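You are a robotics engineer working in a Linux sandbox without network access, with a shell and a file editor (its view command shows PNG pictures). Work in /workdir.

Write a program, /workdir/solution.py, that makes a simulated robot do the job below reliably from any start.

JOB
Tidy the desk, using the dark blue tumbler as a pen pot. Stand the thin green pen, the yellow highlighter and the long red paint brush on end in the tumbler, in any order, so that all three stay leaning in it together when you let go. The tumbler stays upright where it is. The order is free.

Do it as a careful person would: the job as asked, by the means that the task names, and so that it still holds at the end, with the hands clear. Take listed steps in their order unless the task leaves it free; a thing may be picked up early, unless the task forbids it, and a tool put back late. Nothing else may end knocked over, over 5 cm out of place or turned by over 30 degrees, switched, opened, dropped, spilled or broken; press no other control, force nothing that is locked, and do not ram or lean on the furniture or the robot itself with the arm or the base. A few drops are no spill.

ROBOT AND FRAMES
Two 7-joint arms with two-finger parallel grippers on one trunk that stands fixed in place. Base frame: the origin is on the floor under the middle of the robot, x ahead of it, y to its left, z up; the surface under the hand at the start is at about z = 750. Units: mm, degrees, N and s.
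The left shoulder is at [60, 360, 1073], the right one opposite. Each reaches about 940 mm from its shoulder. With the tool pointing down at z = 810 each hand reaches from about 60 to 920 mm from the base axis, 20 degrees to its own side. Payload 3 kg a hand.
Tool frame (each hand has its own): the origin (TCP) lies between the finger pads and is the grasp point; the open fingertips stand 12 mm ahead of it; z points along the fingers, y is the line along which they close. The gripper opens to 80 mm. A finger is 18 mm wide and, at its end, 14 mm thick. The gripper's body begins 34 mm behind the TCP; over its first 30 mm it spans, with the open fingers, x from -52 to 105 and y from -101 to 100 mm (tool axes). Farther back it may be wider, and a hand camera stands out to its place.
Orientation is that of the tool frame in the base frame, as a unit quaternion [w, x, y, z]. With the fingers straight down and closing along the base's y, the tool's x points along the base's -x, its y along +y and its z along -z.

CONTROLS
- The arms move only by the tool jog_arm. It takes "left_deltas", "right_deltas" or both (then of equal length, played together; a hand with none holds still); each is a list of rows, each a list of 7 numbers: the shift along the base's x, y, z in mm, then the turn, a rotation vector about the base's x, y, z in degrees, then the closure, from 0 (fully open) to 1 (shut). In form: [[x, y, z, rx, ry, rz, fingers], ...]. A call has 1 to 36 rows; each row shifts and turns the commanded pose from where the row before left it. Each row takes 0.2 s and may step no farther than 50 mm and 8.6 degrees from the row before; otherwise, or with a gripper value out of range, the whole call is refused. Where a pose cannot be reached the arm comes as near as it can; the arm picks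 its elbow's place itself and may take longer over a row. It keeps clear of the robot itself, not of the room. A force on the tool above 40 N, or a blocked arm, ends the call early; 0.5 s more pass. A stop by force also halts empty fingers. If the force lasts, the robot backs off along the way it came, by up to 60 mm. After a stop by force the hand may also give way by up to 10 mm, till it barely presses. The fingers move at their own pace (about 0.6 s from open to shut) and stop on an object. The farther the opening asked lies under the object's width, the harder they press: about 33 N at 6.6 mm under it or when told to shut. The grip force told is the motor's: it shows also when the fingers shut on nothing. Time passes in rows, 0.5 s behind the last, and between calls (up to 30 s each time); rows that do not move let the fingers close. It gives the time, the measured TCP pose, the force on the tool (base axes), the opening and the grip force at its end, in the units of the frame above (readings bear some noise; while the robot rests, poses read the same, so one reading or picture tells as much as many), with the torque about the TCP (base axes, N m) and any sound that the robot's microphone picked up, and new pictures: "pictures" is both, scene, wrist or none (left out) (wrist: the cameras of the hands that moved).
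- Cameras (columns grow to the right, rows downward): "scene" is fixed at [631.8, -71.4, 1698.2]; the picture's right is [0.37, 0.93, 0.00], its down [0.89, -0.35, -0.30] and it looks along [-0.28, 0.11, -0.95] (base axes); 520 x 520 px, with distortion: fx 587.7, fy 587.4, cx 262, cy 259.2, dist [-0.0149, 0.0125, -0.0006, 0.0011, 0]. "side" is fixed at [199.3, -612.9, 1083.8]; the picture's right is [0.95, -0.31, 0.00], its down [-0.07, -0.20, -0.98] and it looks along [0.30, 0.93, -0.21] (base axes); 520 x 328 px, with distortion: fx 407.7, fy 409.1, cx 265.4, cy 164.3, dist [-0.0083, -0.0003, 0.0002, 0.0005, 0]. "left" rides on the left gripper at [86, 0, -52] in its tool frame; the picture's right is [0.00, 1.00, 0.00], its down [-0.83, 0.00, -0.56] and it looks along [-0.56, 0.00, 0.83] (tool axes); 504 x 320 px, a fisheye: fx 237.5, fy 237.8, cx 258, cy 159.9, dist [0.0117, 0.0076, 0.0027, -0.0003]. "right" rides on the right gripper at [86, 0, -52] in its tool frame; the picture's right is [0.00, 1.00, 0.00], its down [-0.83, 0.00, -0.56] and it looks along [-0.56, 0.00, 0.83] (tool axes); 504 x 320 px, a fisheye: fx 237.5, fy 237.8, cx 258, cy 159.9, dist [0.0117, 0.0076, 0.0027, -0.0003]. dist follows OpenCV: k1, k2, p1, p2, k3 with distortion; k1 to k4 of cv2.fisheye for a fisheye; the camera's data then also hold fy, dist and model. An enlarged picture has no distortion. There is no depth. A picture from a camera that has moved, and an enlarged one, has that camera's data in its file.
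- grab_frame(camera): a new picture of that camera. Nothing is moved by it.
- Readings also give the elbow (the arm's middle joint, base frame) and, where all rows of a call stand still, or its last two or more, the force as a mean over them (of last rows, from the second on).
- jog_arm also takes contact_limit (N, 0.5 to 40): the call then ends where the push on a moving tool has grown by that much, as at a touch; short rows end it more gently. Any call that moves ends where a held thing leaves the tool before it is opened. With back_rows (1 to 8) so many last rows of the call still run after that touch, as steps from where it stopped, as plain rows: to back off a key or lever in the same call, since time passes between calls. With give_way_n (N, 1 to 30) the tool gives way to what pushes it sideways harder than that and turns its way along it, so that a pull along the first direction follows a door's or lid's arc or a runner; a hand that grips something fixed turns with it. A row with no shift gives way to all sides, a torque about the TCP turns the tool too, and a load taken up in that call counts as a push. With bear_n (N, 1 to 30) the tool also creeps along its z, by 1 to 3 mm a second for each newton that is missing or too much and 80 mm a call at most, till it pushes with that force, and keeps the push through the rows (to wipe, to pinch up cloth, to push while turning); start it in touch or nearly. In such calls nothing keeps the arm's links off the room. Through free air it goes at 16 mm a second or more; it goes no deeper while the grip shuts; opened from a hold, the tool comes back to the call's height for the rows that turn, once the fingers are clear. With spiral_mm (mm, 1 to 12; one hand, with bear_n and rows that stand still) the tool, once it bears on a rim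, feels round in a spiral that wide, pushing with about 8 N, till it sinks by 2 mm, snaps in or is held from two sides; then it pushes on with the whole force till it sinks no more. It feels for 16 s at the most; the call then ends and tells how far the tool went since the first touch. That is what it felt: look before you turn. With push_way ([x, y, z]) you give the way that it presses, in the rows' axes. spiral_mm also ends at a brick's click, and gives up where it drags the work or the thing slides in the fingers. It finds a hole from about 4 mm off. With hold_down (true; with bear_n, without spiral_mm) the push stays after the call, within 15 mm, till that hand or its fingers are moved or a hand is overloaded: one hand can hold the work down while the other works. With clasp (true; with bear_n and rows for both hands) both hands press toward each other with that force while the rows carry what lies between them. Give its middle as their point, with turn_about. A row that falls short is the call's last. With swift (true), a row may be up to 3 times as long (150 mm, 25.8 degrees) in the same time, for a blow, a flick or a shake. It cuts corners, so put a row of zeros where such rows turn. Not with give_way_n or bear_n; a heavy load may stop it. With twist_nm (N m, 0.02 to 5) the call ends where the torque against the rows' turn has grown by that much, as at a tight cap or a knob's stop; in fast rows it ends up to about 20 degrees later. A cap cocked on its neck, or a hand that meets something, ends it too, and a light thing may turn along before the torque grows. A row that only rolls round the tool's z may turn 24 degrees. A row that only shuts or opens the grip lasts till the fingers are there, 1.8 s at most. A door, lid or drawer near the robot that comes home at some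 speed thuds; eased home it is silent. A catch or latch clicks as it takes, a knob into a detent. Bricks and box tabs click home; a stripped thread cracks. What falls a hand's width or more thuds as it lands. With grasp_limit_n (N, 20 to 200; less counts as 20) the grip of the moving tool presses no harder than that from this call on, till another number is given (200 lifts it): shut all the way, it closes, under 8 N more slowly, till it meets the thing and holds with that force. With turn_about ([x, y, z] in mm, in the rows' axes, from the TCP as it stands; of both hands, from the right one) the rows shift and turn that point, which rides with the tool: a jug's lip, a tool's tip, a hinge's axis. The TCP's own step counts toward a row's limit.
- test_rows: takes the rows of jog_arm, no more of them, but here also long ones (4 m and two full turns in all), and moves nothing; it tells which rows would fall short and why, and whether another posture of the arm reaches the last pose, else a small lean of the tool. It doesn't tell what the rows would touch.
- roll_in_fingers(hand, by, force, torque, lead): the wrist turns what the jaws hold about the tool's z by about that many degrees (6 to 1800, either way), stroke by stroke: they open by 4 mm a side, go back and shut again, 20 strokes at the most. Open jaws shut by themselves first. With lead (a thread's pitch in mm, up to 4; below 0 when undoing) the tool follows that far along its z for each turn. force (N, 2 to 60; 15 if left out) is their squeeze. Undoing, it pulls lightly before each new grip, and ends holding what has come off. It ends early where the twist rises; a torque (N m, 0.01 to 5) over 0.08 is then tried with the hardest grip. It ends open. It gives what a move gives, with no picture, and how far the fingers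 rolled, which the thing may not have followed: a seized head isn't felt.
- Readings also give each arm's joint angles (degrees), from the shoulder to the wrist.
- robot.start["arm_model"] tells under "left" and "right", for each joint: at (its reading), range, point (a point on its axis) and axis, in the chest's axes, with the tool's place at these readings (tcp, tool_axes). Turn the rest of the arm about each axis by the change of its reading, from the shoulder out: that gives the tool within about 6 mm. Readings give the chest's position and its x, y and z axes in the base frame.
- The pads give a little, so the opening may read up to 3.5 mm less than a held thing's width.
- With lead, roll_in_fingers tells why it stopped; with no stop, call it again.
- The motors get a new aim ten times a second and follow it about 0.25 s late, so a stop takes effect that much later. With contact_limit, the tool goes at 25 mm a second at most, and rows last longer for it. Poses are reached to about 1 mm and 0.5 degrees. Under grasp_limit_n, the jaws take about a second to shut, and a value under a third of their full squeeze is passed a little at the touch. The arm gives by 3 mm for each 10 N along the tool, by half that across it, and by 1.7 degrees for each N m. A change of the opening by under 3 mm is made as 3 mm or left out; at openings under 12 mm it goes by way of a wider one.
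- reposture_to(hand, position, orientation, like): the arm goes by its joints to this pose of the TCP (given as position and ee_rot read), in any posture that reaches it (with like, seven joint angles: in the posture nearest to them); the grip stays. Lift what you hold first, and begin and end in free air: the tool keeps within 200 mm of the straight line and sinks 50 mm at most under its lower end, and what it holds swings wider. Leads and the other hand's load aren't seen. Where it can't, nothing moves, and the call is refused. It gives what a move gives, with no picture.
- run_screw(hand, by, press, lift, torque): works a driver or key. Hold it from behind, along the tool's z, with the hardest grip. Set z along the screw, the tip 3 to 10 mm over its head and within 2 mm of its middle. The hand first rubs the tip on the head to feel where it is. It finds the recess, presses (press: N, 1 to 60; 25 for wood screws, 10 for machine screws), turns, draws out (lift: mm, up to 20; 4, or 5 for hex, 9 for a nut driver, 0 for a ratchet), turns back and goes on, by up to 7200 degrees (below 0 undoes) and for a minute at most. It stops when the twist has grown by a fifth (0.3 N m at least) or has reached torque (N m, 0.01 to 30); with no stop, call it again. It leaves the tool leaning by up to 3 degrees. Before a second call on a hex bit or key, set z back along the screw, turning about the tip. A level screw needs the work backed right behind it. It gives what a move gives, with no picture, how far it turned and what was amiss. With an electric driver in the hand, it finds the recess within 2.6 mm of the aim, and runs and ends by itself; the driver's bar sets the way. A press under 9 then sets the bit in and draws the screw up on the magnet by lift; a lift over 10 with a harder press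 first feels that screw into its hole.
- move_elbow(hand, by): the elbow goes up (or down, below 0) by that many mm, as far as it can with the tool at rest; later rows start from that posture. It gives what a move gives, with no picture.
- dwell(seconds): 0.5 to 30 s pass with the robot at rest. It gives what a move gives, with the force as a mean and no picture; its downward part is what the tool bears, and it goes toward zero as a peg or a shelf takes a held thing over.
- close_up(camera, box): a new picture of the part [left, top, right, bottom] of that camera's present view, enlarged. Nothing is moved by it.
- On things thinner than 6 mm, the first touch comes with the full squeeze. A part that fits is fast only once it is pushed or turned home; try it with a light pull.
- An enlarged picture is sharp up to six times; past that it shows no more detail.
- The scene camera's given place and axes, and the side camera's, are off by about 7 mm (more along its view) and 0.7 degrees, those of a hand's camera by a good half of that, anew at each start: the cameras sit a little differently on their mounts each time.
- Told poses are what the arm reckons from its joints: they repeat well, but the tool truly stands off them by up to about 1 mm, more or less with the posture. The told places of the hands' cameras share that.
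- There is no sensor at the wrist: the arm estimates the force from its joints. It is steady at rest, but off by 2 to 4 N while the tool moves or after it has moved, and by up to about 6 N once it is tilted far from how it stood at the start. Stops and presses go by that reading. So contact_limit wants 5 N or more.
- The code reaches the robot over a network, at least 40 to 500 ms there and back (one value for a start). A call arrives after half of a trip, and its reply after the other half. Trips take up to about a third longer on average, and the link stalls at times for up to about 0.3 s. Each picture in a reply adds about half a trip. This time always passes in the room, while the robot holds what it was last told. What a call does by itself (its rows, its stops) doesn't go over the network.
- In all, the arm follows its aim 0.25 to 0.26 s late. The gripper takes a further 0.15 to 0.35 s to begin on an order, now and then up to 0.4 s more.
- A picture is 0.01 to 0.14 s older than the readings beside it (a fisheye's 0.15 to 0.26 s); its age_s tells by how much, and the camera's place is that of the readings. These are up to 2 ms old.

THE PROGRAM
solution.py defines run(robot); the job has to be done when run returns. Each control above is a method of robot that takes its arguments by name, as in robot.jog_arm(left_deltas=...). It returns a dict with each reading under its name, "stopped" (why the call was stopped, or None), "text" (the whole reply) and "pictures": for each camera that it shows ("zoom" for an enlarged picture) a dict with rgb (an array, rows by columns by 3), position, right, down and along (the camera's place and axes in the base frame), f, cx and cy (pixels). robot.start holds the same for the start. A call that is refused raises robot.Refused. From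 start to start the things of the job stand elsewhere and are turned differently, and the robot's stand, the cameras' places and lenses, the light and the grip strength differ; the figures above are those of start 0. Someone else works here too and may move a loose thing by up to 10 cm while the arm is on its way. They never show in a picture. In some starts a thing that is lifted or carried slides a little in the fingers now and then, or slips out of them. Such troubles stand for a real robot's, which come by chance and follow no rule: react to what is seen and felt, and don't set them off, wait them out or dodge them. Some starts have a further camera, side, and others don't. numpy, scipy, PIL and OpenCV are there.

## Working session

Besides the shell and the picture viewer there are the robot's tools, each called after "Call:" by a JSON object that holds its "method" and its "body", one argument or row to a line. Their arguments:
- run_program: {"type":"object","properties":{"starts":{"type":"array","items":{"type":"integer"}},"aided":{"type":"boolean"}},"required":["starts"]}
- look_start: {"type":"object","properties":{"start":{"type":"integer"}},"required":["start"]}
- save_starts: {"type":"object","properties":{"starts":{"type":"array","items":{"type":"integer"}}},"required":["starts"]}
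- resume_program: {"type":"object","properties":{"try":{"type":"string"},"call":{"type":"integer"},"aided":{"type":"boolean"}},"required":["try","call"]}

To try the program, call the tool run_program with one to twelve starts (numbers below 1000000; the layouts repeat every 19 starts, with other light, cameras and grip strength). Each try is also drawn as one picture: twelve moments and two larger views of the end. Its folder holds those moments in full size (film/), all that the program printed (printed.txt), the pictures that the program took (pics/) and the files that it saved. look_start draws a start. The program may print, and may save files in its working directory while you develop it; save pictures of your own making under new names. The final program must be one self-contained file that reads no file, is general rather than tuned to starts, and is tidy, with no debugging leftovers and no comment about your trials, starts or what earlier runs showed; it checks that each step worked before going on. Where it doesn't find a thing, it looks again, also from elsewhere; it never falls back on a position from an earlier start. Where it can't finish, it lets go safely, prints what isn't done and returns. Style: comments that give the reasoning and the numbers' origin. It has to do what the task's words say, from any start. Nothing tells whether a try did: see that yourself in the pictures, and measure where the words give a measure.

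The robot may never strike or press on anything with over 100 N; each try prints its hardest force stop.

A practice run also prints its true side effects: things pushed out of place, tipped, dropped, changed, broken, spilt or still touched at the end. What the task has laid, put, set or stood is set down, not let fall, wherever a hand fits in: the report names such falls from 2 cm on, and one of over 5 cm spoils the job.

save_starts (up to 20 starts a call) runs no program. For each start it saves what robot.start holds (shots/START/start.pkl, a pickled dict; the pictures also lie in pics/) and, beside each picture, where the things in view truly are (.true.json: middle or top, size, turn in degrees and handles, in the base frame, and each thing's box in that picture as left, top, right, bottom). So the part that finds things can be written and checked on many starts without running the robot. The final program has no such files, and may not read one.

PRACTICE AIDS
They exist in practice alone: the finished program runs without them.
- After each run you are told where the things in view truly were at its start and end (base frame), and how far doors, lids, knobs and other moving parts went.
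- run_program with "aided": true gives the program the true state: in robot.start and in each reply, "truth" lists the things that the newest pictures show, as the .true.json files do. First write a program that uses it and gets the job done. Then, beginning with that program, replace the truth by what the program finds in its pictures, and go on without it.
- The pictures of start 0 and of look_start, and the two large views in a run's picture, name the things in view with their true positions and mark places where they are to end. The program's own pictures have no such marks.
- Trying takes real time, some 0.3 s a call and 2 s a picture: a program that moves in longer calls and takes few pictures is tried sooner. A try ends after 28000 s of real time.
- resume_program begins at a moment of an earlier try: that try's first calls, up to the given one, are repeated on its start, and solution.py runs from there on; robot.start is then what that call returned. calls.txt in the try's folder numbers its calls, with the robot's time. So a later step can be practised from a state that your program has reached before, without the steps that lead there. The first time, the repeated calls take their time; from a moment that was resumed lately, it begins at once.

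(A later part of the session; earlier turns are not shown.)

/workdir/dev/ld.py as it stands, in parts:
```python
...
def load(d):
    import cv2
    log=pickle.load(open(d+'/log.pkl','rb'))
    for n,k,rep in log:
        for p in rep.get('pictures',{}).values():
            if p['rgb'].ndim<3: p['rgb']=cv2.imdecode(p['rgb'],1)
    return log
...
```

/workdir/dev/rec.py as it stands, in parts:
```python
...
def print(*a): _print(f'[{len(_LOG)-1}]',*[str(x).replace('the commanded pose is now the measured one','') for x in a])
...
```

```bash
cd /workdir; cat dev/p3.py
```

```text
# ---------------------------------------------------------------- planning

YAW_MIDDLE = {"left": -42, "right": 72}  # the yaw at which the last joint is mid-range, over the desk
TILTS = (40, 30, 20)   # of the hand at the pinch; past 40 its body would brush things on the desk
HOVER = 110.0          # over the pinch: the fingertips are level with the rim and the camera sees the whole rod
ENTRY = 40.0           # of the foot over the rim when the hold is measured: clear of the pen's top, 27 over it
DIP = 8.0              # of the foot under the rim when the entry is checked: too little to tip the tumbler over
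PICK_PLAY, RELEASE_PLAY = 16.0, 7.0  # how much wider than the rod the jaws stand

Grasp = namedtuple("Grasp", "pose held cost")
# `entry`, `dipped`, `on_line` and `pose` (at the floor) are the poses on the way down; `way` points up the rod.
Insertion = namedtuple("Insertion", "entry dipped on_line pose way cost")
Pick = namedtuple("Pick", "planner grasp route")


def placed(poses, balls):
    """Balls of the tool frame at each of the poses."""
    centres = from_tool(poses, balls[:, :3])
    return np.concatenate([centres, np.broadcast_to(balls[:, 3:], centres.shape[:2] + (1,))], axis=-1)


def lowest(balls):
    return (balls[..., 2] - balls[..., 3]).min(axis=-1)


def shortfall(value, enough):
    return np.maximum(enough - value, 0)


def bearing(vector):
    return np.degrees(np.arctan2(vector[1], vector[0]))


def wound_near(yaw, near):
    return yaw + 360 * round((near - yaw) / 360)


def tilt_of(held):
    """The pitch of the hand at which the rod in it lies level."""
    return np.degrees(np.arctan2(-held.way[2], -held.way[0]))


def fingertip_depth(pitch):
    """How far the pads' lowest corner (12 ahead of the TCP, 9 to the side) lies under the TCP."""
    return 12 * np.cos(np.radians(pitch)) + 9 * abs(np.sin(np.radians(pitch)))


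def grasp_at(rod, reach, tilt, near_yaw, cost=0):
    """Pinch a lying rod `reach` from its foot, with the fingertips on the desk and the hand leaning toward its top."""
    pinch = rod.foot + reach * rod.way
    pose = np.array([*pinch[:2], DESK + fingertip_depth(tilt), wound_near(bearing(rod.way), near_yaw), 0, tilt])
    return Grasp(pose, rod._replace(foot=to_tool(pose, rod.foot), top=to_tool(pose, rod.top)), cost)


def reach_of(grasp):
    return np.linalg.norm((from_tool(grasp.pose, grasp.held.foot[None])[0, 0] - grasp.pose[:3])[:2])


def retreat(pose):
    """The way out after letting go: the fingers draw back along themselves, where there is room for them, then rise."""
    back = shifted(pose, -70 * tool_axes(pose)[:, 2])
    return [back, shifted(back, 60 * UP)]


class Planner:
    """Finds grasps, insertions and routes for one arm while the other stands still and watches."""

    def __init__(self, arm, other, world):
        self.arm, self.other, self.world = arm, other, world

    def reaches(self, joints, waypoints):
        """The joint angles at the end, if the arm can follow the waypoints with its links clear of everything."""
        poses = steps(waypoints)
        track = self.arm.follow(joints, poses)
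        if track is None:
            return None
        links = np.array([self.arm.link_balls(q) for q in track])
        if self.world.gap(links).min() < 10 or lowest(links).min() < DESK + 25:
            return None
        hand = placed(poses, hand_balls(FULL_OPENING))
        for balls, capsules in ((links, self.other.capsules()), (hand, self.other.capsules() + [self.arm.column()])):
            if (capsule_distance(balls, capsules) - balls[..., 3]).min() < 0:
                return None
        return track[-1]

    def routes(self, joints, start, goal, held=None, first=()):
        """The ways through free air from `start` to `goal`: (waypoints, joint angles at the end). `first` is tried first."""
        balls = hand_balls(self.arm.opening) if held is None else np.vstack([hand_balls(2 * held.kind.radius), held.balls()])
        without = held and held.kind
        ends = placed([start, goal], balls)
        margin = min(25, self.world.gap(ends, without).min() - 4)
        level = min(DESK + 60, lowest(ends).min() - 4)
        for vias in itertools.chain(first, self.detours(start, goal)):
            waypoints = [start, *vias, goal]
            swept = placed(steps(waypoints, mm=10, degrees=3), balls)
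            if lowest(swept).min() > level and self.world.gap(swept, without).min() > margin:
                end = self.reaches(joints, waypoints)
                if end is not None:
                    yield waypoints[1:], end

    def route(self, joints, start, goal, held=None):
        return next(self.routes(joints, start, goal, held), None)

    def route_back(self, trail, joints):
        """A route to the start of the `trail` of waypoints. A short cut can leave the shoulder wound up, far from
        the `joints` it started with; then the arm goes back the way it came."""
        best, least = None, np.inf
        for waypoints, end in self.routes(self.arm.joints, self.arm.pose, trail[0], first=([], trail[:0:-1])):
            wound = np.degrees(np.abs(end - joints).max())
            if wound < least:
                best, least = waypoints, wound
            if least < 20:
                break
        return best

    @staticmethod
    def detours(start, goal):
        """Via poses to try, the plainest first. With the hand upright a change of yaw takes only the last joint."""
        top = max(start[2], goal[2])
        yield []
        for rise in (0, 50, 110):
            first, last = (np.r_[pose[:2], top + rise, pose[3:]] for pose in (start, goal))
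            yield [first, last]
            yield [np.r_[first[:3], goal[3], 0, 0], last]
            yield [first, np.r_[last[:3], start[3], 0, 0]]
            yield [np.r_[first[:4], 0, 0], np.r_[(first[:3] + last[:3]) / 2, goal[3], 0, 0], last]
            for y in (-60, 60, 180):
                yield [first, np.r_[430, y, top + rise, (start[3] + goal[3]) / 2, 0, 0], last]

    def descent_gap(self, pose, kind):
        """How close the open hand comes to anything but this rod on its way down to `pose`."""
        descent = steps([shifted(pose, HOVER * UP), pose], mm=10)
        return self.world.gap(placed(descent, hand_balls(2 * kind.radius + PICK_PLAY)), kind).min()

    def grasps(self, rod, holds, tilts):
        """The ways to pinch a lying rod that leave the hand clear, with either winding of the wrist."""
        middle = YAW_MIDDLE[self.arm.side]
        for (head_down, reach, cost), tilt in itertools.product(holds, tilts):
            grasp = grasp_at(rod.with_foot(head_down), reach, tilt, middle)
            gap = self.descent_gap(grasp.pose, rod.kind)
            for yaw in grasp.pose[3] + np.array([0, -360, 360]):
                if gap > 3 and abs(yaw - middle) < 200:
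                    yield Grasp(np.r_[grasp.pose[:3], yaw, 0, tilt], grasp.held,
                                cost + 0.5 * abs(tilts[0] - tilt) + 2 * shortfall(gap, 12))

    def approach(self, pose, held=None):
        """A route to the hover pose over `pose` from which the arm can go on down, and the joint angles there."""
        hover = shifted(pose, HOVER * UP)
        found = self.route(self.arm.joints, self.arm.pose, hover, held)
        return found if found and self.reaches(found[1], [hover, pose]) is not None else None

    def mouth(self, kind):
        """The place in the tumbler's mouth that is farthest from the rim and from the tops of the rods in it."""
        spots = self.world.tumbler + np.vstack([ring(radius, 2 * radius + 1) for radius in range(0, 22, 3)])
        probes = np.stack([at_height(spots, RIM + height) for height in (-DIP, 0, 10, 20, 30)], axis=1)
        return spots[self.world.gap(balls_at(probes, kind.radius), kind, hollow=True).argmax()]

    def lines(self, kind):
        """The best lines for a rod from the tumbler's floor up: their feet, directions and costs."""
        spots = self.world.tumbler + np.vstack([ring(0, 1), ring(7, 6), ring(13, 12), ring(18, 12), ring(22, 12)])
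        feet = at_height(np.repeat(spots, len(spots), axis=0), FLOOR)
        ways = unit(at_height(np.tile(spots, (len(spots), 1)), RIM) - feet)
        lean = np.degrees(np.arccos(ways[:, 2]))
        room = self.world.gap(balls_at(feet[:, None] + np.arange(kind.radius, 190, 8)[:, None] * ways[:, None], kind.radius),
                              kind, hollow=True)
        # At a lean of 10 degrees none of the three can balance on its end, so it comes to rest against the rim.
        cost = 3 * shortfall(room, 7) + 2 * shortfall(lean, 10) + 2 * shortfall(16, lean)
        best = np.argsort(cost)[:100]
        return feet[best], ways[best], cost[best]

    def insertions(self, held):
        """For each yaw that shows the hand's side to the watching camera, the best way down into the tumbler."""
        kind, world = held.kind, self.world
        feet, ways, line_cost = self.lines(kind)
        mouth = self.mouth(kind)
        hand = hand_balls(2 * kind.radius + RELEASE_PLAY)
        side_on = bearing(world.tumbler - self.other.pose[:2]) + (90 if self.arm.side == "right" else -90)
        for aside in (0, -16, 16, -32, 32, -48, 48):
            local = Rotation.from_euler("z", -side_on - aside, degrees=True).apply(ways)
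            poses = np.c_[feet, np.full(len(feet), side_on + aside), np.degrees(np.arctan2(-local[:, 1], local[:, 2])),
                          tilt_of(held) - 90 + np.degrees(np.arcsin(local[:, 0]))]
            poses[:, :3] -= tool_axes(poses) @ held.foot
            gap = lowest(placed(poses, hand)) - DESK - 8
            for rise in (0, 10, 22, 45, 80):
                gap = np.minimum(gap, world.gap(placed(shifted(poses, rise * ways), hand), kind, hollow=True))
            cost = line_cost + 4 * shortfall(gap, 8) + 0.3 * np.abs(poses[:, 4]) + 0.1 * abs(aside)
            i = np.where(gap > 2, cost, np.inf).argmin()
            if gap[i] > 2:
                entry, dipped = (shifted(poses[i], at_height(mouth, RIM + height) - feet[i]) for height in (ENTRY, -DIP))
                on_line = shifted(poses[i], ways[i] * (RIM - 25 - FLOOR))
                yield Insertion(entry, dipped, on_line, poses[i], ways[i], cost[i])

    def delivery(self, joints, start, held):
        """A route from `start` to an insertion that the arm can see through: (waypoints, insertion), or None."""
        for insertion in sorted(self.insertions(held), key=lambda i: i.cost + 0.1 * abs(i.entry[3] - start[3])):
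            way_out = retreat(insertion.pose)
            if self.world.gap(placed(way_out, hand_balls(2 * held.kind.radius + RELEASE_PLAY)), held.kind).min() > 5:
                found = self.route(joints, start, insertion.entry, held)
                if found and self.reaches(found[1], [*insertion[:4], *way_out]) is not None:
                    return found[0], insertion
        return None

    def put_down(self, held, away_from=None):
        """A route to the hover pose over a clear spot of the desk, at which the rod can be pinched well: (waypoints, pose)."""
        kind, pitch = held.kind, np.clip(tilt_of(held), -10, TILTS[0])
        options = []
        # The bare wood between the desk's edges, the mat and the post, measured from the post.
        for x, y, turn in grid((-290, -240, -190, -140), (130, 180, 230, 280, 330), np.arange(-180, 180, 30)):
            middle, way = at_height(self.world.post + (x, y), DESK + kind.radius), level_way(turn)
            rod = Rod(kind, middle - kind.length / 2 * way, middle + kind.length / 2 * way, held.head_down)
            pose = np.array([0, 0, 0, wound_near(turn, YAW_MIDDLE[self.arm.side]), 0, pitch])
            pose[:3] = middle - tool_axes(pose) @ held.middle
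            pose[2] += shortfall(lowest(placed(pose, np.vstack([hand_balls(FULL_OPENING), held.balls()])))[0], DESK)
            if self.world.gap(rod.balls(), kind) > 30 and not (away_from and rod.apart(away_from) < 50):
                options.append((np.linalg.norm(pose[:2] - self.arm.pose[:2]) + abs(pose[3] - self.arm.pose[3]), rod, pose))
        for _, rod, pose in sorted(options, key=lambda option: option[0]):
            if self.descent_gap(pose, kind) > 12 and self.is_handy(rod):
                found = self.approach(pose, held)
                if found:
                    return found[0], pose
        return None

    def is_handy(self, rod):
        """Whether an arm coming straight from its home could pinch a rod lying so, at the full tilt and with room."""
        for planner in (self, Planner(self.other, self.arm, self.world)):
            arm = planner.arm
            for grasp in planner.grasps(rod, rod.kind.holds, TILTS[:1]):
                poses = steps([HOME[arm.side], shifted(grasp.pose, HOVER * UP), grasp.pose])
                if grasp.cost == 0 and abs(grasp.pose[3] - YAW_MIDDLE[arm.side]) < 90 and arm.follow(arm.home_joints, poses) is not None:
                    return True
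        return False


def ranked_grasps(planners, rod, holds, tilts):
    options = [(grasp, planner) for planner in planners for grasp in planner.grasps(rod, holds, tilts)]
    return sorted(options, key=lambda option: option[0].cost)


def pick_for_tumbler(planners, rod):
    """The cheapest pick, over both arms, from which the rod can go straight into the tumbler; None if there is none."""
    best, least = None, np.inf
    for grasp, planner in ranked_grasps(planners, rod, rod.kind.holds, TILTS):
        if best and grasp.cost > best.grasp.cost + 8:
            break
        approach = planner.approach(grasp.pose)
        delivery = approach and planner.delivery(approach[1], approach[0][-1], grasp.held)
        if delivery:
            carry = np.abs(np.diff([approach[0][-1], *delivery[0]], axis=0)).sum(axis=0)
            cost = grasp.cost + delivery[1].cost + 0.02 * carry[:3].sum() + 0.05 * carry[3]
            if cost < least:
                best, least = Pick(planner, grasp, approach[0]), cost
    return best


def pick_for_shifting(planners, rod):
    """A pick with the hand about upright, which needs the least room, anywhere along the rod's middle."""
    holds = [(head_down, rod.kind.length * share, 40 * abs(share - 0.5)) for head_down in (False, True) for share in (0.5, 0.3, 0.7)]
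    for grasp, planner in ranked_grasps(planners, rod, holds, (0, 15, 30)):
        approach = planner.approach(grasp.pose)
        if approach:
            return Pick(planner, grasp, approach[0])
    return None
```

```bash
cd /workdir; cat dev/p4.py
```

```text
# ---------------------------------------------------------------- the job

# Places from which a hand's camera sees the desk from other sides than at home. They are 60 mm over the tallest
# thing (the brush in the tumbler) and stay short of the boom.
LOOKOUTS = {"left": ((400, 210, 1010, 0, 0, 5), (430, 120, 1010, -150, 0, 25), (420, 160, 1010, -90, 0, -15)),
            "right": ((400, -110, 1010, 0, 0, 5), (430, -20, 1010, 150, 0, 25), (420, -60, 1010, 90, 0, -15))}
CAMERA_AT, CAMERA_SLANT = np.array([[86.0, 0, -52]]), 34.0  # in the tool frame; its view's angle to the fingers

# The least scores that count as a sighting: about half of what a clear view gives.
SURE_LYING, SURE_HELD, SURE_STANDING, SURE_TUMBLER, SURE_POST = 0.3, 0.2, 10.0, 0.3, 0.15
EMPTY = 4.0    # jaws that shut to less than this hold nothing: the pen reads 7.5 at the least
ERRANDS = 20   # three do it if nothing slips or is moved


class Job:
    def __init__(self, robot):
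        self.robot, self.world = robot, World()
        left, right = self.arms = Arm(robot, "left"), Arm(robot, "right")
        self.planners = Planner(left, right, self.world), Planner(right, left, self.world)
        self.mounts = {"left": np.zeros(6), "right": np.zeros(6)}
        self.held = None        # the Rod in the working hand, in its tool frame
        self.trail = []         # the working arm's waypoints through free air since it left home
        self.put_back = None    # the pose at which the held rod was pinched, and the trail's length then
        self.tries = Counter()  # errands for each kind of rod

    # ------------------------------------------------------------ looking

    def look(self, arm, half_angle=None):
        """A picture from a hand's camera; with `half_angle` (radians), only its middle, enlarged."""
        rest = self.robot.dwell(seconds=0.5)  # a picture is up to 0.26 s old, so the arms first have to stand still
        for each in self.arms:
            each.read(rest)
        if half_angle:
            lens = self.robot.start["pictures"][arm.side]
            half = min(half_angle * lens["f"], 140)
            box = [round(lens[centre] + side * half) for side in (-1, 1) for centre in ("cx", "cy")]
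            picture = self.robot.close_up(camera=arm.side, box=box)["pictures"]["zoom"]
        else:
            picture = self.robot.grab_frame(camera=arm.side)["pictures"][arm.side]
        view = View(arm.side, picture, self.mounts[arm.side])
        for each in self.arms:
            view.hide(placed(each.pose, hand_balls(each.opening))[0])
        return view

    def watch(self, arm):
        """Turn a hand at its home toward the tumbler and take a close picture of it and the space over it."""
        target = at_height(self.world.tumbler, RIM + 25)
        pose = np.r_[HOME[arm.side][:3], bearing(target - HOME[arm.side][:3]), 0, 0]
        for _ in range(3):
            sight = target - from_tool(pose, CAMERA_AT)[0, 0]
            pose[5] = CAMERA_SLANT - np.degrees(np.arccos(-unit(sight)[2]))
        if np.abs(pose - arm.pose).max() > 2:
            arm.move(pose)
        return self.look(arm, np.arctan(150 / np.linalg.norm(sight)))

    def lookout_views(self, planner):
        """Pictures from one arm's lookouts; it ends at home."""
        arm, views = planner.arm, []
        self.trail, joints = [HOME[arm.side]], arm.joints
        for pose in np.array(LOOKOUTS[arm.side], float):
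            found = planner.route(arm.joints, arm.pose, pose)
            if found:
                self.travel(arm, found[0])
                views.append(self.look(arm))
        self.go_back(planner, joints)
        return views

    def prepare(self):
        """Bring both hands home, calibrate their cameras and find the boom."""
        for arm in self.arms:
            # A hand may start right beside the boom, so it first draws straight back.
            arm.move(np.r_[min(arm.pose[0], HOME[arm.side][0]), arm.pose[1:]], HOME[arm.side])
            arm.home_joints = arm.joints
        views = [self.look(arm) for arm in self.arms]
        for planner in self.planners:
            views += self.lookout_views(planner)
        self.mounts = calibrate(views)
        for view in views:
            view.correct(self.mounts[view.camera])
        self.world.post, score = find_post(views)
        if score < SURE_POST:
            raise Trouble("the microphone boom was not found, so there is no telling where the arms are safe")
        self.world.fixtures = fixtures_round(self.world.post)

    def sweeps(self, first):
        """Sets of pictures for a search: the `first`, then, as far as they are asked for, each arm's lookouts."""
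        yield first
        for planner in self.planners:
            yield self.lookout_views(planner) or first

    def take_stock(self):
        """With both hands at home, find the tumbler and every rod afresh."""
        world = self.world
        home_views = [self.look(arm) for arm in self.arms]
        for views in self.sweeps(home_views):
            centre, score = find_tumbler(views)
            if score > SURE_TUMBLER:
                break
        else:
            world.standing = {}
            raise GivenUp("the tumbler was not found standing upright")
        expected = {kind: rod.moved(at_height(centre - world.tumbler, 0)) for kind, rod in world.standing.items()}
        world.tumbler, world.clutter = centre, find_clutter(home_views)
        close = [self.watch(arm) for arm in self.arms]
        world.tumbler, _ = find_tumbler(close, centre)

        lying, standing = {}, {}
        for sweep, views in enumerate(self.sweeps(home_views)):
            close += views if sweep else []
            views = [view.without_tumbler(world.tumbler) for view in views]
            for kind in (k for k in KINDS if k not in lying and k not in standing):
                on_desk, score = find_lying(views, kind)
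                # A rod that was not stood in the tumbler can have fallen into it; that is the last place to look.
                if score < 2 * SURE_LYING and (kind in expected or (sweep == 2 and score < SURE_LYING)):
                    in_tumbler, shown = find_standing(close, kind, world.tumbler, expected.get(kind))
                    if shown > SURE_STANDING:
                        standing[kind] = in_tumbler
                if kind not in standing and score > SURE_LYING:
                    lying[kind] = on_desk
            if len(lying) + len(standing) == len(KINDS):
                break
        world.lying, world.standing = lying, standing

    def tumbler_stays(self, planner, view):
        """Whether the watching hand's picture shows the tumbler where it was; if it has moved, it is found anew."""
        world = self.world
        centre, score = find_tumbler([view], world.tumbler)
        if score > SURE_TUMBLER and np.linalg.norm(centre - world.tumbler) < 7:
            return True
        views = [self.look(planner.other), self.look(planner.arm)]
        centre, score = find_tumbler(views[:1])
        if score < SURE_TUMBLER:
            raise Trouble("the tumbler can't be seen")
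        shift, world.tumbler = centre - world.tumbler, centre
        views[0] = self.watch(planner.other)
        world.tumbler, _ = find_tumbler(views, centre)
        for kind, rod in world.standing.items():
            world.standing[kind], _ = find_standing(views, kind, world.tumbler, rod.moved(at_height(shift, 0)))
        return False

    # ------------------------------------------------------------ moving

    def travel(self, arm, waypoints):
        self.trail += waypoints
        arm.move(*waypoints)

    def go_back(self, planner, joints):
        """Return to where the trail began, with about the `joints` that the arm had there."""
        for _ in range(3):
            route = planner.route_back(self.trail, joints)
            try:
                if route:
                    return planner.arm.move(*route)
                planner.arm.move(shifted(planner.arm.pose, 40 * UP))
            except Trouble as trouble:
                print(f"On the way home: {trouble}")
        raise GivenUp(f"no free way home for the {planner.arm.side} hand")

    def pick(self, planner, grasp):
        """From the hover pose: go down on the rod, looking at each stage since it may be moved, pinch it and lift it."""
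        arm, kind, world = planner.arm, grasp.held.kind, self.world
        reach, tilt = reach_of(grasp), grasp.pose[5]

        def sighted(leeway):
            rod, score = find_lying([self.look(arm)], kind)
            if score < SURE_LYING or rod.apart(world.lying[kind]) > leeway:
                raise Trouble(f"the {kind.name} is not where it was seen")
            world.lying[kind] = rod
            return grasp_at(rod.with_foot(grasp.held.head_down), reach, tilt, arm.pose[3])

        try:
            grasp = sighted(25)
            if planner.descent_gap(grasp.pose, kind) < 1:
                raise Trouble(f"no room for the hand at the {kind.name}")
            arm.move(shifted(grasp.pose, HOVER * UP))
            if arm.feel(shifted(grasp.pose, 24 * UP), 5):  # the fingertips stop short of the thickest rod's top
                raise Trouble(f"the hand met something over the {kind.name}")
            grasp = sighted(12)
            arm.move(shifted(grasp.pose, 24 * UP))
            arm.set_down(grasp.pose, UP)
            if arm.pose[2] > grasp.pose[2] + 5.5:  # the mat is 3 thick
                raise Trouble(f"the fingers landed on something beside the {kind.name}")
            grasp = sighted(5)
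            arm.set_jaws(0)
            if not EMPTY < arm.opening < 2 * kind.radius + 5:
                arm.set_jaws(2 * kind.radius + PICK_PLAY)
                raise Trouble(f"the jaws did not shut on the {kind.name}")
            rod = world.lying.pop(kind).with_foot(grasp.held.head_down)
            foot, top = to_tool(arm.pose, np.array([rod.foot, rod.top])) * (1, 0, 1)  # the jaws have centred it
            self.held = rod._replace(foot=foot, top=top)
            self.put_back = arm.pose.copy(), len(self.trail)
        finally:
            arm.move(np.r_[arm.pose[:2], grasp.pose[2] + HOVER, arm.pose[3:]])

    def hold_stays(self, planner):
        """Whether the watching camera shows the tumbler and the rod in the hand as they were planned for."""
        arm, kind = planner.arm, self.held.kind
        if arm.opening < EMPTY:
            raise Trouble(f"the {kind.name} slipped out of the fingers")
        view = self.watch(planner.other)
        if not self.tumbler_stays(planner, view):
            return False
        held, score = find_held(view, arm.pose, self.held)
        if score < SURE_HELD:
            raise Trouble(f"the {kind.name} can't be seen in the hand")
        if np.linalg.norm(held.foot - self.held.foot) < 4:
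            return True
        self.held = held
        return False

    def enter(self, planner):
        """Carry the rod over the tumbler and dip its foot into the mouth; gives the insertion to go on with.

        A foot that lands on the rim tips the tumbler with less force than the arm can feel, and the rod may pivot
        in the fingers on its way. So the hold is measured over the mouth, and again once the foot is just inside."""
        arm = planner.arm
        self.tumbler_stays(planner, self.watch(planner.other))
        for _ in range(6):
            delivery = planner.delivery(arm.joints, arm.pose, self.held)
            if delivery is None:
                raise Trouble(f"no way into the tumbler with the {self.held.kind.name} held as it is")
            route, insertion = delivery
            self.travel(arm, route)
            if self.hold_stays(planner):
                entered = False
                try:
                    entered = not arm.feel(insertion.dipped, 5) and self.hold_stays(planner)
                finally:
                    if not entered:
                        arm.move(insertion.entry)
                if entered:
                    return insertion
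        raise Trouble(f"the {self.held.kind.name} did not stay put in the fingers")

    def stand_in_tumbler(self, planner):
        arm, kind = planner.arm, self.held.kind
        insertion = self.enter(planner)
        try:
            if not arm.feel(insertion.on_line, 5):
                arm.set_down(insertion.pose, insertion.way)
            foot, top = from_tool(arm.pose, np.array([self.held.foot, self.held.top]))[0]
            if foot[2] > FLOOR + 12:
                raise Trouble(f"the {kind.name} met something {foot[2] - FLOOR:.0f} mm over the tumbler's floor")
        except Trouble:
            arm.move(insertion.on_line, insertion.dipped, insertion.entry)
            raise
        arm.set_jaws(2 * kind.radius + RELEASE_PLAY)
        self.world.standing[kind] = self.held._replace(foot=foot, top=top)
        self.held = None
        arm.move(*retreat(arm.pose))

    def lay_down(self, planner, away_from=None):
        """Lay the held rod on a clear spot of the desk, from where it can be pinched anew, or else back where it was."""
        arm, kind = planner.arm, self.held.kind
        pinched_at, trail_then = self.put_back
        way_back = self.trail[trail_then:][::-1] + [shifted(pinched_at, HOVER * UP)]
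        route, pose = planner.put_down(self.held, away_from) or (way_back, pinched_at)
        self.travel(arm, route)
        arm.set_down(pose, UP)
        arm.set_jaws(2 * kind.radius + PICK_PLAY)
        self.held = None
        arm.move(route[-1])

    def empty_hand(self, planner):
        """After a trouble: rise clear of the desk and lay down what is still held."""
        arm = planner.arm
        for _ in range(3):
            try:
                arm.move(shifted(arm.pose, shortfall(arm.pose[2], DESK + HOVER) * UP))
                if self.held and arm.opening > EMPTY:
                    self.lay_down(planner)
                self.held = None
                return
            except Trouble as trouble:
                print(f"On emptying the hand: {trouble}")
        raise GivenUp(f"the {arm.side} hand could not be emptied")

    def let_go(self):
        """The last resort: lower what is still held till it touches, open the fingers and lift them away."""
        for arm in self.arms:
            if arm.closure == 1 and arm.opening > EMPTY:
                start = arm.pose.copy()
                arm.jog(steps([start, np.r_[start[:2], DESK, start[3:]]], mm=3), contact_limit=TOUCH)
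                arm.set_jaws(arm.opening + PICK_PLAY)
                arm.jog(steps([arm.pose, start]))

    def choose(self):
        """The next pick, and whether it goes to the tumbler or only to a handier spot of the desk.

        A rod that has resisted four errands has to wait: another one may be lying under it or in its way."""
        for kind in sorted(self.world.lying, key=lambda kind: (self.tries[kind] // 4, KINDS.index(kind))):
            for chooser in (pick_for_tumbler, pick_for_shifting):
                pick = chooser(self.planners, self.world.lying[kind])
                if pick:
                    return pick, chooser is pick_for_tumbler
        raise GivenUp("what is left on the desk is out of reach or hemmed in")

    def errand(self):
        """Fetch one rod. Whatever goes wrong, the hand ends empty and at home."""
        (planner, grasp, route), to_tumbler = self.choose()
        arm, kind = planner.arm, grasp.held.kind
        self.trail, joints = [arm.pose], arm.joints
        self.tries[kind] += 1
        lay_at = self.world.lying[kind]
        try:
            arm.set_jaws(2 * kind.radius + PICK_PLAY)
            self.travel(arm, route)
            self.pick(planner, grasp)
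            if to_tumbler:
                self.stand_in_tumbler(planner)
            else:
                self.lay_down(planner, lay_at)
        except Trouble as trouble:
            print(f"Fetching the {kind.name}: {trouble}")
            self.empty_hand(planner)
        self.go_back(planner, joints)
        arm.set_jaws(FULL_OPENING)

    def tidy(self):
        self.prepare()
        self.take_stock()
        while self.world.lying and self.tries.total() < ERRANDS:
            self.errand()
            self.take_stock()


def run(robot):
    job = Job(robot)
    try:
        job.tidy()
    except (Trouble, GivenUp, robot.Refused) as reason:
        print(f"Stopped: {reason}")
        job.let_go()
    missing = [kind.name for kind in KINDS if kind not in job.world.standing]
    print(f"Not done; not seen standing in the tumbler: {', '.join(missing)}" if missing else "Done: all three stand in the tumbler.")
```

```bash
cd /workdir; cat dev/rec.py; echo ------; cat dev/replay.py; echo ------; cat dev/state.py; echo -----; cat dev/b11.py; echo ------; cat dev/sim.py | head -80; echo -----; cat dev/tw.py; cat dev/ld.py; cat dev/show.py; ls runs runs/008 | head -40
```

```text
# ======== development only: record all replies and the finders' calls
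import pickle as _pk, time as _tm
_LOG=[]; _FINDS=[]
class _Rec:
    def __init__(s,r): s._r=r; s.start=r.start; s.Refused=r.Refused; _LOG.append(('start',{},r.start)); s.t=0
    def __getattr__(s,n):
        f=getattr(s._r,n)
        def g(**k):
            rep=f(**k); _LOG.append((n,k,rep)); s.t=rep.get('time_s',s.t)
            for p in rep.get('pictures',{}).values(): p['call']=len(_LOG)-1
            if rep.get('stopped') and 'as much as was asked' not in rep['stopped'] and 'left the tool' not in rep['stopped']: print(f'   [{len(_LOG)-1} t={s.t}] {n}:',rep['stopped'])
            for l in rep['text'].split('\n'):
                if 'sound' in l or 'heard' in l: print(f'   [{len(_LOG)-1} t={s.t}]',l)
            return rep
        return g
def _plain(a):
    if isinstance(a,View): return ('view',a.picture['call'],np.packbits(a.hidden))
    if isinstance(a,Rod): return ('rod',a.kind.name,a.foot,a.top,a.head_down)
    if isinstance(a,Kind): return ('kind',a.name)
    if type(a) in(list,tuple): return [_plain(b) for b in a]
    return a
def _wrap(n):
    f=globals()[n]
    def g(*a):
        r=f(*a); _FINDS.append((n,len(_LOG)-1,_plain(a),_plain(r))); return r
    globals()[n]=g
for _n in('find_lying','find_held','find_standing','find_tumbler','find_post','calibrate','find_clutter'): _wrap(_n)
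_run=run
_print=print
def print(*a): _print(f'[{len(_LOG)-1}]',*[str(x).replace('the commanded pose is now the measured one','') for x in a])
def run(robot):
    r=_Rec(robot); t=_tm.process_time()
    try: _run(r)
    finally:
        _print('cpu',round(_tm.process_time()-t,1))
        for n,k,rep in _LOG:
            for p in rep.get('pictures',{}).values(): p['rgb']=cv2.imencode('.png',p['rgb'])[1] if p['rgb'].ndim==3 else p['rgb']
        _pk.dump(_LOG,open('log.pkl','wb')); _pk.dump(_FINDS,open('finds.pkl','wb'))
_pfs=pick_for_shifting
def pick_for_shifting(planners,rod):
    print('shifting',rod.kind.name,np.round(rod.middle[:2]),round(bearing(rod.way))); return _pfs(planners,rod)
------
# replays recorded finder calls with the current source
exec(open('/workdir/dev/ld.py').read())
for _f in ('p1','p2','p2b','p3','p4'): exec(open(f'/workdir/dev/{_f}.py').read())
np.set_printoptions(precision=1,suppress=True,linewidth=200)
KN={k.name:k for k in KINDS}
class Run:
    def __init__(s,d):
        s.d=d; s.log=load(d); s.F=pickle.load(open(d+'/finds.pkl','rb'))
        s.mounts=next((r for n,i,a,r in s.F if n=='calibrate'),None); s.cache={}
        s.TT=[]; o={}
        for n,k,rep in s.log:
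            o=dict(o)
            for t in rep.get('truth',[]): o[t['name']]=t
            s.TT.append(o)
    def view(s,call,hid=None):
        if call not in s.cache:
            n,k,rep=s.log[call]; p=list(rep['pictures'].values())[0]
            v=View(k['camera'],p,s.mounts[k['camera']])
            if hid is not None: v.hidden=np.unpackbits(hid)[:v.hidden.size].reshape(v.hidden.shape)
            s.cache[call]=v
        return s.cache[call]
    def arg(s,a):
        if type(a) is tuple and a and isinstance(a[0],str):
            if a[0]=='view': return s.view(a[1],a[2])
            if a[0]=='rod': return Rod(KN[a[1]],a[2],a[3],a[4])
            if a[0]=='kind': return KN[a[1]]
        if type(a) is list: return [s.arg(b) for b in a]
        return a
    def calls(s,name):
        for n,i,a,r in s.F:
            if n==name: yield i,s.arg(a),s.arg(r),s.TT[i]
------
exec(open('/workdir/dev/replay.py').read())
exec(open('/workdir/dev/tw.py').read())
class Fake:
    def __init__(s,start): s.start=start
def state(R,call):
    """A Job as it stood after this call: arms from the readings, the world from the finds."""
    job=Job(Fake(R.log[0][2])); w=job.world
    for i,(n,k,rep) in enumerate(R.log[:call+1]):
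        if 'left_position' in rep:
            for a in job.arms:
                if n=='jog_arm' and a.side+'_deltas' in k and not rep['stopped']:
                    D=np.array(k[a.side+'_deltas']); p=a.pose.copy(); r=Rotation.from_matrix(tool_axes(p))
                    for row in D:
                        r=Rotation.from_rotvec(row[3:6],degrees=True)*r
                        p[3]=wound_near((r*Rotation.from_matrix(HAND_DOWN)).as_euler('ZXY',degrees=True)[0],p[3])
                    a.pose[3]=p[3]; a.closure=D[-1,6]
                a.read(rep)
                if i<=2: a.home_joints=a.joints
    for n,i,a,r in R.F:
        if i>call: break
        if n=='find_post': w.post=r[0]; w.fixtures=fixtures_round(w.post)
        if n=='find_tumbler' and len(a[0])>1: w.tumbler=r[0]
        if n=='find_clutter': w.clutter=[tuple(c) for c in r]
        if n=='find_lying' and r[1]>SURE_LYING: q=R.arg(r[0]); w.lying[q.kind]=q; w.standing.pop(q.kind,None)
        if n=='find_standing' and r[1]>SURE_STANDING: q=R.arg(r[0]); w.standing[q.kind]=q; w.lying.pop(q.kind,None)
    return job
def why(p,joints,waypoints):
    poses=steps(waypoints); arm=p.arm; q=joints; tr=[]
    for j,pose in enumerate(poses):
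        t=arm.follow(q,pose[None])
        if t is None: return f'kin@{j}/{len(poses)} q={np.degrees(q).round()}'
        q=t[0]; tr.append(q)
    links=np.array([arm.link_balls(q) for q in tr]); g=p.world.gap(links)
    if g.min()<10: return f'links-world {g.min():.0f}@{g.argmin()}/{len(poses)}'
    if lowest(links).min()<DESK+25: return 'links low'
    hand=placed(poses,hand_balls(80))
    for nm,b,c in(('links',links,p.other.capsules()),('hand',hand,p.other.capsules()+[arm.column()])):
        for ci,cc in enumerate(c):
            g=(capsule_distance(b,[cc])-b[...,3]).min(axis=1)
            if g.min()<0: return f'{nm}-arm[{ci}] {g.min():.0f}@{g.argmin()}/{len(poses)}'
    return 'ok'
-----
exec(open('/workdir/dev/state.py').read())
LAY=pickle.load(open('dev/layouts.pkl','rb'))
R=Run('runs/008_start12'); job=state(R,36); w=job.world
def aim(arm):
    target = at_height(w.tumbler, RIM + 25)
    pose = np.r_[HOME[arm.side][:3], bearing(target - HOME[arm.side][:3]), 0, 0]
    for _ in range(3):
        sight = target - from_tool(pose, CAMERA_AT)[0, 0]
        pose[5] = CAMERA_SLANT - np.degrees(np.arccos(-unit(sight)[2]))
    arm.joints=arm.follow(arm.joints,steps([arm.pose,pose]))[-1]; arm.pose=pose
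held=grasp_at(Rod(HIGHLIGHTER,np.array([0,0,758.5]),np.array([122,0,758.5]),False),110,40,0).held
print('yaw -240..240 step 15; o ok, k joints, w links-world, a other arm, h hand-world; capital O: within 50 deg of side-on')
for s,T in enumerate(LAY):
    w.post=np.array(T['boom swivel']['pivot'][:2] if 'boom swivel' in T else T['lower boom arm']['pivot'][:2]); w.fixtures=fixtures_round(w.post); w.tumbler=np.array(T['travel tumbler']['centre'][:2]); w.lying={}; w.clutter=[]
    for a in job.arms: aim(a)
    line=f'{s:2d} {w.tumbler-w.post} '.ljust(18)
    for p in job.planners:
        arm=p.arm
        for yaw in (np.arange(-240,136,15) if arm.side=='left' else np.arange(-120,256,15)):
            pose=np.array([*w.tumbler,FLOOR,yaw,0,-40.]); pose[:3]-=tool_axes(pose)@held.foot; pose[:2]=w.tumbler
            entry=shifted(pose,150*UP); hub=np.r_[430,60 if arm.side=='left' else -20,1010,yaw,0,0]
            r=why(p,arm.joints,[arm.pose,hub,entry,pose,*retreat(pose)])
            c='o' if r=='ok' else 'k' if r[:3]=='kin' else 'w' if 'world' in r or 'low' in r else 'a'
            t=w.tumbler; w.tumbler=None
            if c=='o' and w.gap(placed(steps([entry,pose,*retreat(pose)]),hand_balls(24))).min()<5: c='h'
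            w.tumbler=t
            if c=='o' and abs(np.sin(np.radians(yaw-bearing(t-p.other.pose[:2]))))>0.64: c='O'
            line+=c
        line+='   '
    print(line,[round(np.degrees(a.joints[3])) for a in job.arms])
------
# kinematic dry run of the planner on the saved layouts
import json
exec(open('/workdir/dev/ld.py').read())
exec(open('/workdir/dev/p1.py').read()+open('/workdir/dev/p3.py').read())
exec(open('/workdir/dev/tw.py').read())
np.set_printoptions(precision=0,suppress=True,linewidth=170)
class R: pass
def go(a,wps):
    tr=a.follow(a.joints,steps([a.pose,*wps])); assert tr is not None
    a.joints=tr[-1]; a.pose=np.array(wps[-1])
for s in map(int,sys.argv[1:]):
    r=R(); r.start=pickle.load(open(f'/workdir/shots/{s}/start.pkl','rb'))
    T={}
    for f in glob.glob(f'/workdir/shots/{s}/pics/*.true.json'):
        j=json.load(open(f)); j=j if isinstance(j,list) else j['things']
        for t in j: T[t['name']]=t
    A={h:Arm(r,h) for h in('left','right')}
    for h,a in A.items():
        p=a.pose.copy(); p[0]=min(p[0],HOME[h][0]); go(a,[p,HOME[h]]); a.home_joints=a.joints
    w=World(); truth_world(w,T)
    P=[Planner(A['left'],A['right'],w),Planner(A['right'],A['left'],w)]
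    for kind in KINDS:
        t=time.time(); b=best_pick(P,w.lying[kind]); dt=time.time()-t
        if not b: print(s,kind.name,'NO PLAN',round(dt,1)); continue
        pl,g,rt,(carry,ins)=b; a=pl.arm
        go(a,rt); go(a,carry); qe=np.degrees(a.joints)
        f,tp=from_tool(ins.pose,np.array([g.held.foot,g.held.top]))[0]
        hg=w.gap(placed(ins.pose,hand_balls(2*kind.radius+RELEASE_PLAY)),kind,True)[0]
        del w.lying[kind]
        c=f+ins.way*108/ins.way[2]; lean=unit((c-f)[:2]); 
        k=np.linspace(0,60,121); xy=c[:2]+k[:,None]*lean; c2=xy[np.linalg.norm(xy-w.tumbler,axis=1)<37-kind.radius][-1]
        w.standing[kind]=Rod(kind,f,f+kind.length*unit(at_height(c2,RIM)-f))
        h=pl.route_home(rt+carry[:-1])
        if h: go(a,h)
        print(s,kind.name[:5],a.side[0],'g',g.pose,round(g.cost),len(rt),'ins',ins.pose[3:],'f',f[:2]-w.tumbler,'c',c[:2]-w.tumbler,'gap',round(hg,1),round(ins.cost),len(carry),'home',h and len(h),np.degrees(a.joints)[[0,2,4]],round(dt,1))
-----
def truth_rod(kind,t):
    a=np.radians(t['yaw']); d=np.array([np.cos(a),np.sin(a),0]); c=np.array(t['centre'],float); c[2]=DESK+kind.radius
    return Rod(kind,c-d*kind.length/2,c+d*kind.length/2,False)
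def truth_world(w,T):
    w.tumbler=np.array(T['travel tumbler']['centre'][:2],float)
    post=np.array(T['boom swivel']['pivot'][:2] if 'boom swivel' in T else T['lower boom arm']['pivot'][:2],float)
    w.fixtures=fixtures_round(post); o=at_height(post,DESK)
    w.clutter=[(o+(13,329,-100),o+(13,329,-100),128),(o+(-210,628,5),o+(-160,628,5),42)]
    for k in KINDS:
        if k not in w.standing and k.name in T: w.lying[k]=truth_rod(k,T[k.name])
import pickle,sys,time,glob,os
sys.path.insert(0,'/workdir/dev')
from mont import mont
def load(d):
    import cv2
    log=pickle.load(open(d+'/log.pkl','rb'))
    for n,k,rep in log:
        for p in rep.get('pictures',{}).values():
            if p['rgb'].ndim<3: p['rgb']=cv2.imdecode(p['rgb'],1)
    return log
def truth(log):
    T={}
    for n,k,rep in log:
        for t in rep.get('truth',[]): T[t['name']]=t
    return T
def views_of(log,View,mounts=None):
    out=[]
    for n,k,rep in log[1:]:
        if n in('grab_frame','close_up') and k['camera'] in('left','right'):
            p=list(rep['pictures'].values())[0]
            out.append(View(k['camera'],p,*([mounts[k['camera']]] if mounts else [])))
    return out
# python3 dev/show.py RUNDIR COLS [call indexes | a:b]  -> m.png of the pictures taken in those calls
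exec(open('/workdir/dev/ld.py').read())
log=load(sys.argv[1]); cols=int(sys.argv[2]); sel=[]
for a in sys.argv[3:]:
    sel+=list(range(*map(int,a.split(':')))) if ':' in a else [int(a)]
ims=[];lab=[]
for i,(n,k,rep) in enumerate(log):
    if i and (not sel or i in sel):
        for c,p in rep.get('pictures',{}).items(): ims.append(p['rgb'][...,::-1].copy()); lab.append(f"{i} {k.get('camera',c)} t={rep.get('time_s')}")
mont(ims,cols,'/workdir/m.png',lab); print(len(ims))
runs:
002_start0
003_start10
004_start0
004_start1
004_start10
004_start11
004_start2
004_start3
004_start4
004_start5
004_start6
004_start7
004_start8
004_start9
005_start1
006_start0
006_start2
006_start3
006_start4
006_start5
006_start6
006_start7
006_start8
007_start1
008_start0
008_start12
008_start13
008_start16
008_start18
008_start2
008_start4
008_start6
009_start1ls: cannot access 'runs/008': No such file or directory
```

```bash
cd /workdir; cat dev/b1.py; echo -----; cat dev/b2.py; echo -----; cat dev/b3.py; echo ----; cat dev/b7.py; echo ----; cat dev/b15.py; python3 -c "
import pickle
L=pickle.load(open('dev/layouts.pkl','rb'))
print(type(L), len(L))
import pprint
pprint.pprint(L[0])
"
```

```text
# python3 dev/b1.py RUNDIR [a:b] : finds against truth
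exec(open('/workdir/dev/ld.py').read())
import numpy as np
np.set_printoptions(precision=1,suppress=True,linewidth=200)
d=sys.argv[1]; a,b=map(int,sys.argv[2].split(':')) if len(sys.argv)>2 else (0,10**6)
log=pickle.load(open(d+'/log.pkl','rb')); F=pickle.load(open(d+'/finds.pkl','rb'))
def T(i):
    o={}
    for n,k,rep in log[:i+1]:
        for t in rep.get('truth',[]): o[t['name']]=t
    return o
for n,i,args,r in F:
    if not a<=i<b: continue
    t=T(i)
    if n=='find_lying':
        rod,s=r; tt=t.get(rod[1]); c=(rod[2]+rod[3])/2; w=rod[3]-rod[2]
        print(i,'lying',rod[1],'%.2f'%s,len(args[0]),c, 'yaw %.0f'%np.degrees(np.arctan2(w[1],w[0])), '| err',tt and c-tt['centre'], tt and tt['yaw'])
    elif n=='find_standing':
        rod,s=r; tt=t.get(rod[1]); c=(rod[2]+rod[3])/2
        print(i,'stand',rod[1],'%.1f'%s,c,rod[4],'| err',tt and c-tt['centre'])
    elif n=='find_held':
        rod,s=r; tt=t.get(rod[1]); w=rod[3]-rod[2]; h=args[2]
        import cv2
        from scipy.spatial.transform import Rotation
        pose=args[1]; R=Rotation.from_euler('ZXY',pose[3:],degrees=True).as_matrix()@np.diag([-1,1,-1.])
        c=pose[:3]+R@(rod[2]+rod[3])/2; c0=pose[:3]+R@(h[2]+h[3])/2
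        print(i,'held',rod[1],'%.2f'%s,'foot',rod[2],'was',h[2],'| err',tt and c-tt['centre'],'prior err',tt and c0-tt['centre'])
    elif n=='find_tumbler':
        print(i,'tumbler',len(args[0]),'%.2f'%r[1],r[0],'| err',r[0]-t['travel tumbler']['centre'][:2] if 'travel tumbler' in t else None)
    elif n=='find_post': print(i,'post',r)
    elif n=='find_clutter': print(i,'clutter',len(r), r and np.mean([(c[0]+c[1])/2 for c in r],0), [ (k,v['centre']) for k,v in t.items() if 'wallet' in k])
-----
exec(open('/workdir/dev/replay.py').read())
for d in sys.argv[1:]:
    R=Run(d)
    for i,a,r,T in R.calls('find_lying'):
        rod,s=find_lying(*a); t=T.get(a[1].name)
        if t: print(i,a[1].name[:5],len(a[0]),'old %.2f'%r[1],(r[0].middle-t['centre'])[:2],'new %.2f'%s,(rod.middle-t['centre'])[:2],'' if t['centre'][2]<770 else 'STANDS')
    for i,a,r,T in R.calls('find_held'):
        rod,s=find_held(*a); t=T.get(rod.kind.name)
        e=lambda q: from_tool(a[1],q.middle[None])[0,0]-t['centre']
        print(i,'held',rod.kind.name[:5],'old %.2f'%r[1],e(r[0]),'new %.2f'%s,e(rod),rod.foot)
-----
# python3 dev/b3.py RUN COLS call... : overlay the (replayed) fits on the pictures and tone maps
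exec(open('/workdir/dev/replay.py').read())
R=Run(sys.argv[1]); cols=int(sys.argv[2]); sel=set(map(int,sys.argv[3:]))
ims=[];lab=[]
def draw(v,a,b,tone,name):
    for im in (v.rgb[...,::-1].copy(),cv2.cvtColor(np.uint8(np.nan_to_num(v.tones[tone],nan=0.3)/1.4*255),cv2.COLOR_GRAY2BGR)):
        for p,c in((a,(0,255,255)),(b,(255,0,255))):
            q=v.pixels(p[None])[0]; cv2.drawMarker(im,(int(q[0]),int(q[1])),c,cv2.MARKER_CROSS,10,1)
        ims.append(im); lab.append(name)
for i,a,r,T in R.calls('find_lying'):
    if i in sel:
        rod,s=find_lying(*a)
        for v in a[0]: draw(v,rod.foot,rod.top,a[1].bands[0][2],f'{i} {a[1].name} {s:.2f}')
for i,a,r,T in R.calls('find_held'):
    if i in sel:
        rod,s=find_held(*a); f,t=from_tool(a[1],np.array([rod.foot,rod.top]))[0]
        draw(a[0],f,t,rod.kind.bands[0][2],f'{i} held {s:.2f}')
mont(ims,cols,'/workdir/m.png',lab)
----
exec(open('/workdir/dev/state.py').read())
R=Run(sys.argv[1]); job=state(R,int(sys.argv[2])); w=job.world; kind=KN[sys.argv[3]]
print('post',w.post,'tumbler',w.tumbler,[a.pose for a in job.arms],[np.degrees(a.joints) for a in job.arms], 'clutter',len(w.clutter))
for g,p in ranked_grasps(job.planners,w.lying[kind],kind.holds,TILTS):
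    hover=shifted(g.pose,HOVER*UP); ap=p.approach(g.pose)
    print(p.arm.side,g.pose,'%.0f'%g.cost,'approach',bool(ap),why(p,p.arm.joints,[p.arm.pose,hover,g.pose]))
    if ap:
        ins=list(p.insertions(g.held)); print('    insertions',len(ins),'delivery',bool(p.delivery(ap[1],hover,g.held)))
        for i in ins: print('      ',i.pose,'%.0f'%i.cost,why(p,ap[1],[hover,*i[:4],*retreat(i.pose)]))
----
exec(open('/workdir/dev/state.py').read())
R=Run(sys.argv[1]); job=state(R,int(sys.argv[2])); w=job.world; kind=KN[sys.argv[3]]; p=job.planners[1]
print(w.lying[kind],w.tumbler,w.post,[np.round(c[0]) for c in w.clutter[::7]])
for hd in(True,False):
  for reach in(110,85,61):
    for tilt in(40,20,0):
        g=grasp_at(w.lying[kind].with_foot(hd),reach,tilt,72)
        B=placed(steps([shifted(g.pose, HOVER * UP), g.pose], mm=10), hand_balls(2 * kind.radius + PICK_PLAY))
        G=np.array([w.gap(B[:,i:i+1],kind).min() for i in range(B.shape[1])]); i=G.argmin()
        print(hd,reach,g.pose,'gap %.0f'%G[i],hand_balls(33)[i])
<class 'list'> 19
{'boom swivel': {'axis': [0.0, 0.0, 1.0],
                 'box': [52, 158, 72, 169],
                 'centre': [700.0, -165.0, 806.0],
                 'moves': 'turns',
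                 'name': 'boom swivel',
                 'now': -0.0,
                 'pivot': [700.0, -166.0, 750.0],
                 'shut_open': [-20.0, 75.0]},
 'computer mouse': {'box': [277, 45, 320, 102],
                    'centre': [515.0, 462.0, 773.0],
                    'foot_top_z': [753.0, 794.0],
                    'name': 'computer mouse',
                    'size': [72.0, 115.0, 41.0],
                    'tilt': 0,
                    'yaw': -82.0},
 'highlighter': {'box': [126, 21, 151, 83],
                 'centre': [455.0, 135.0, 758.0],
                 'foot_top_z': [750.0, 767.0],
                 'name': 'highlighter',
                 'size': [122.0, 17.0, 17.0],
                 'tilt': 0,
                 'yaw': -7.0},
 'knotted sock': {'box': [52, 115, 69, 143],
                  'centre': [613.0, -177.0, 696.0],
                  'corners': [[625.0, -131.0, 795.0],
                              [625.0, -131.0, 795.0],
                              [609.0, -195.0, 580.0],
                              [609.0, -195.0, 580.0]],
                  'name': 'knotted sock',
                  'top_z': 795.0},
 'lower boom arm': {'axis': [1.0, 0.0, 0.0],
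                    'box': [-20, 160, 83, 299],
                    'centre': [700.0, -156.0, 1029.0],
                    'moves': 'turns',
                    'name': 'lower boom arm',
                    'now': -0.0,
                    'pivot': [700.0, -166.0, 810.0],
                    'shut_open': [-25.0, 20.0]},
 'microphone': {'axis': [1.0, 0.0, 0.0],
                'box': [256, 239, 393, 331],
                'centre': [700.0, 547.0, 1174.0],
                'moves': 'turns',
                'name': 'microphone',
                'now': -0.0,
                'pivot': [700.0, 390.0, 1230.0],
                'shut_open': [-35.0, 35.0]},
 'mouse wheel': {'axis': [0.14, -0.99, 0.0],
                 'centre': [545.0, 466.0, 784.0],
                 'moves': 'turns',
                 'name': 'mouse wheel',
                 'now': 0.0,
                 'pivot': [545.0, 466.0, 784.0],
                 'shut_open': [0.0, 360.0]},
 'paint brush': {'box': [135, -14, 178, 79],
                 'centre': [422.0, 180.0, 756.0],
                 'foot_top_z': [750.0, 762.0],
                 'handles': [[400.0, 180.0, 756.0]],
                 'name': 'paint brush',
                 'size': [183.0, 16.0, 12.0],
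                 'tilt': 0,
                 'yaw': 0.0},
 'pen': {'box': [60, 29, 99, 60],
         'centre': [409.0, -28.0, 755.0],
         'foot_top_z': [750.0, 760.0],
         'name': 'pen',
         'size': [142.0, 12.0, 10.0],
         'tilt': 0,
         'yaw': -72.0},
 'studio speaker': {'box': [92, 188, 208, 330],
                    'centre': [938.0, 95.0, 930.0],
                    'foot_top_z': [781.0, 1079.0],
                    'name': 'studio speaker',
                    'size': [187.0, 225.0, 297.0],
                    'tilt': 0,
                    'yaw': -115.0},
 'travel tumbler': {'box': [83, 118, 132, 170],
                    'centre': [638.0, 39.0, 808.0],
                    'foot_top_z': [750.0, 865.0],
                    'name': 'travel tumbler',
                    'size': [80.0, 78.0, 115.0],
                    'tilt': 0,
                    'yaw': -101.0},
 'upper boom arm': {'axis': [1.0, 0.0, 0.0],
                    'centre': [698.0, 132.0, 1251.0],
                    'handles': [[700.0, 234.0, 1270.0]],
                    'moves': 'turns',
                    'name': 'upper boom arm',
                    'now': -0.0,
                    'pivot': [700.0, -141.0, 1255.0],
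                    'shut_open': [-20.0, 45.0]}}
```

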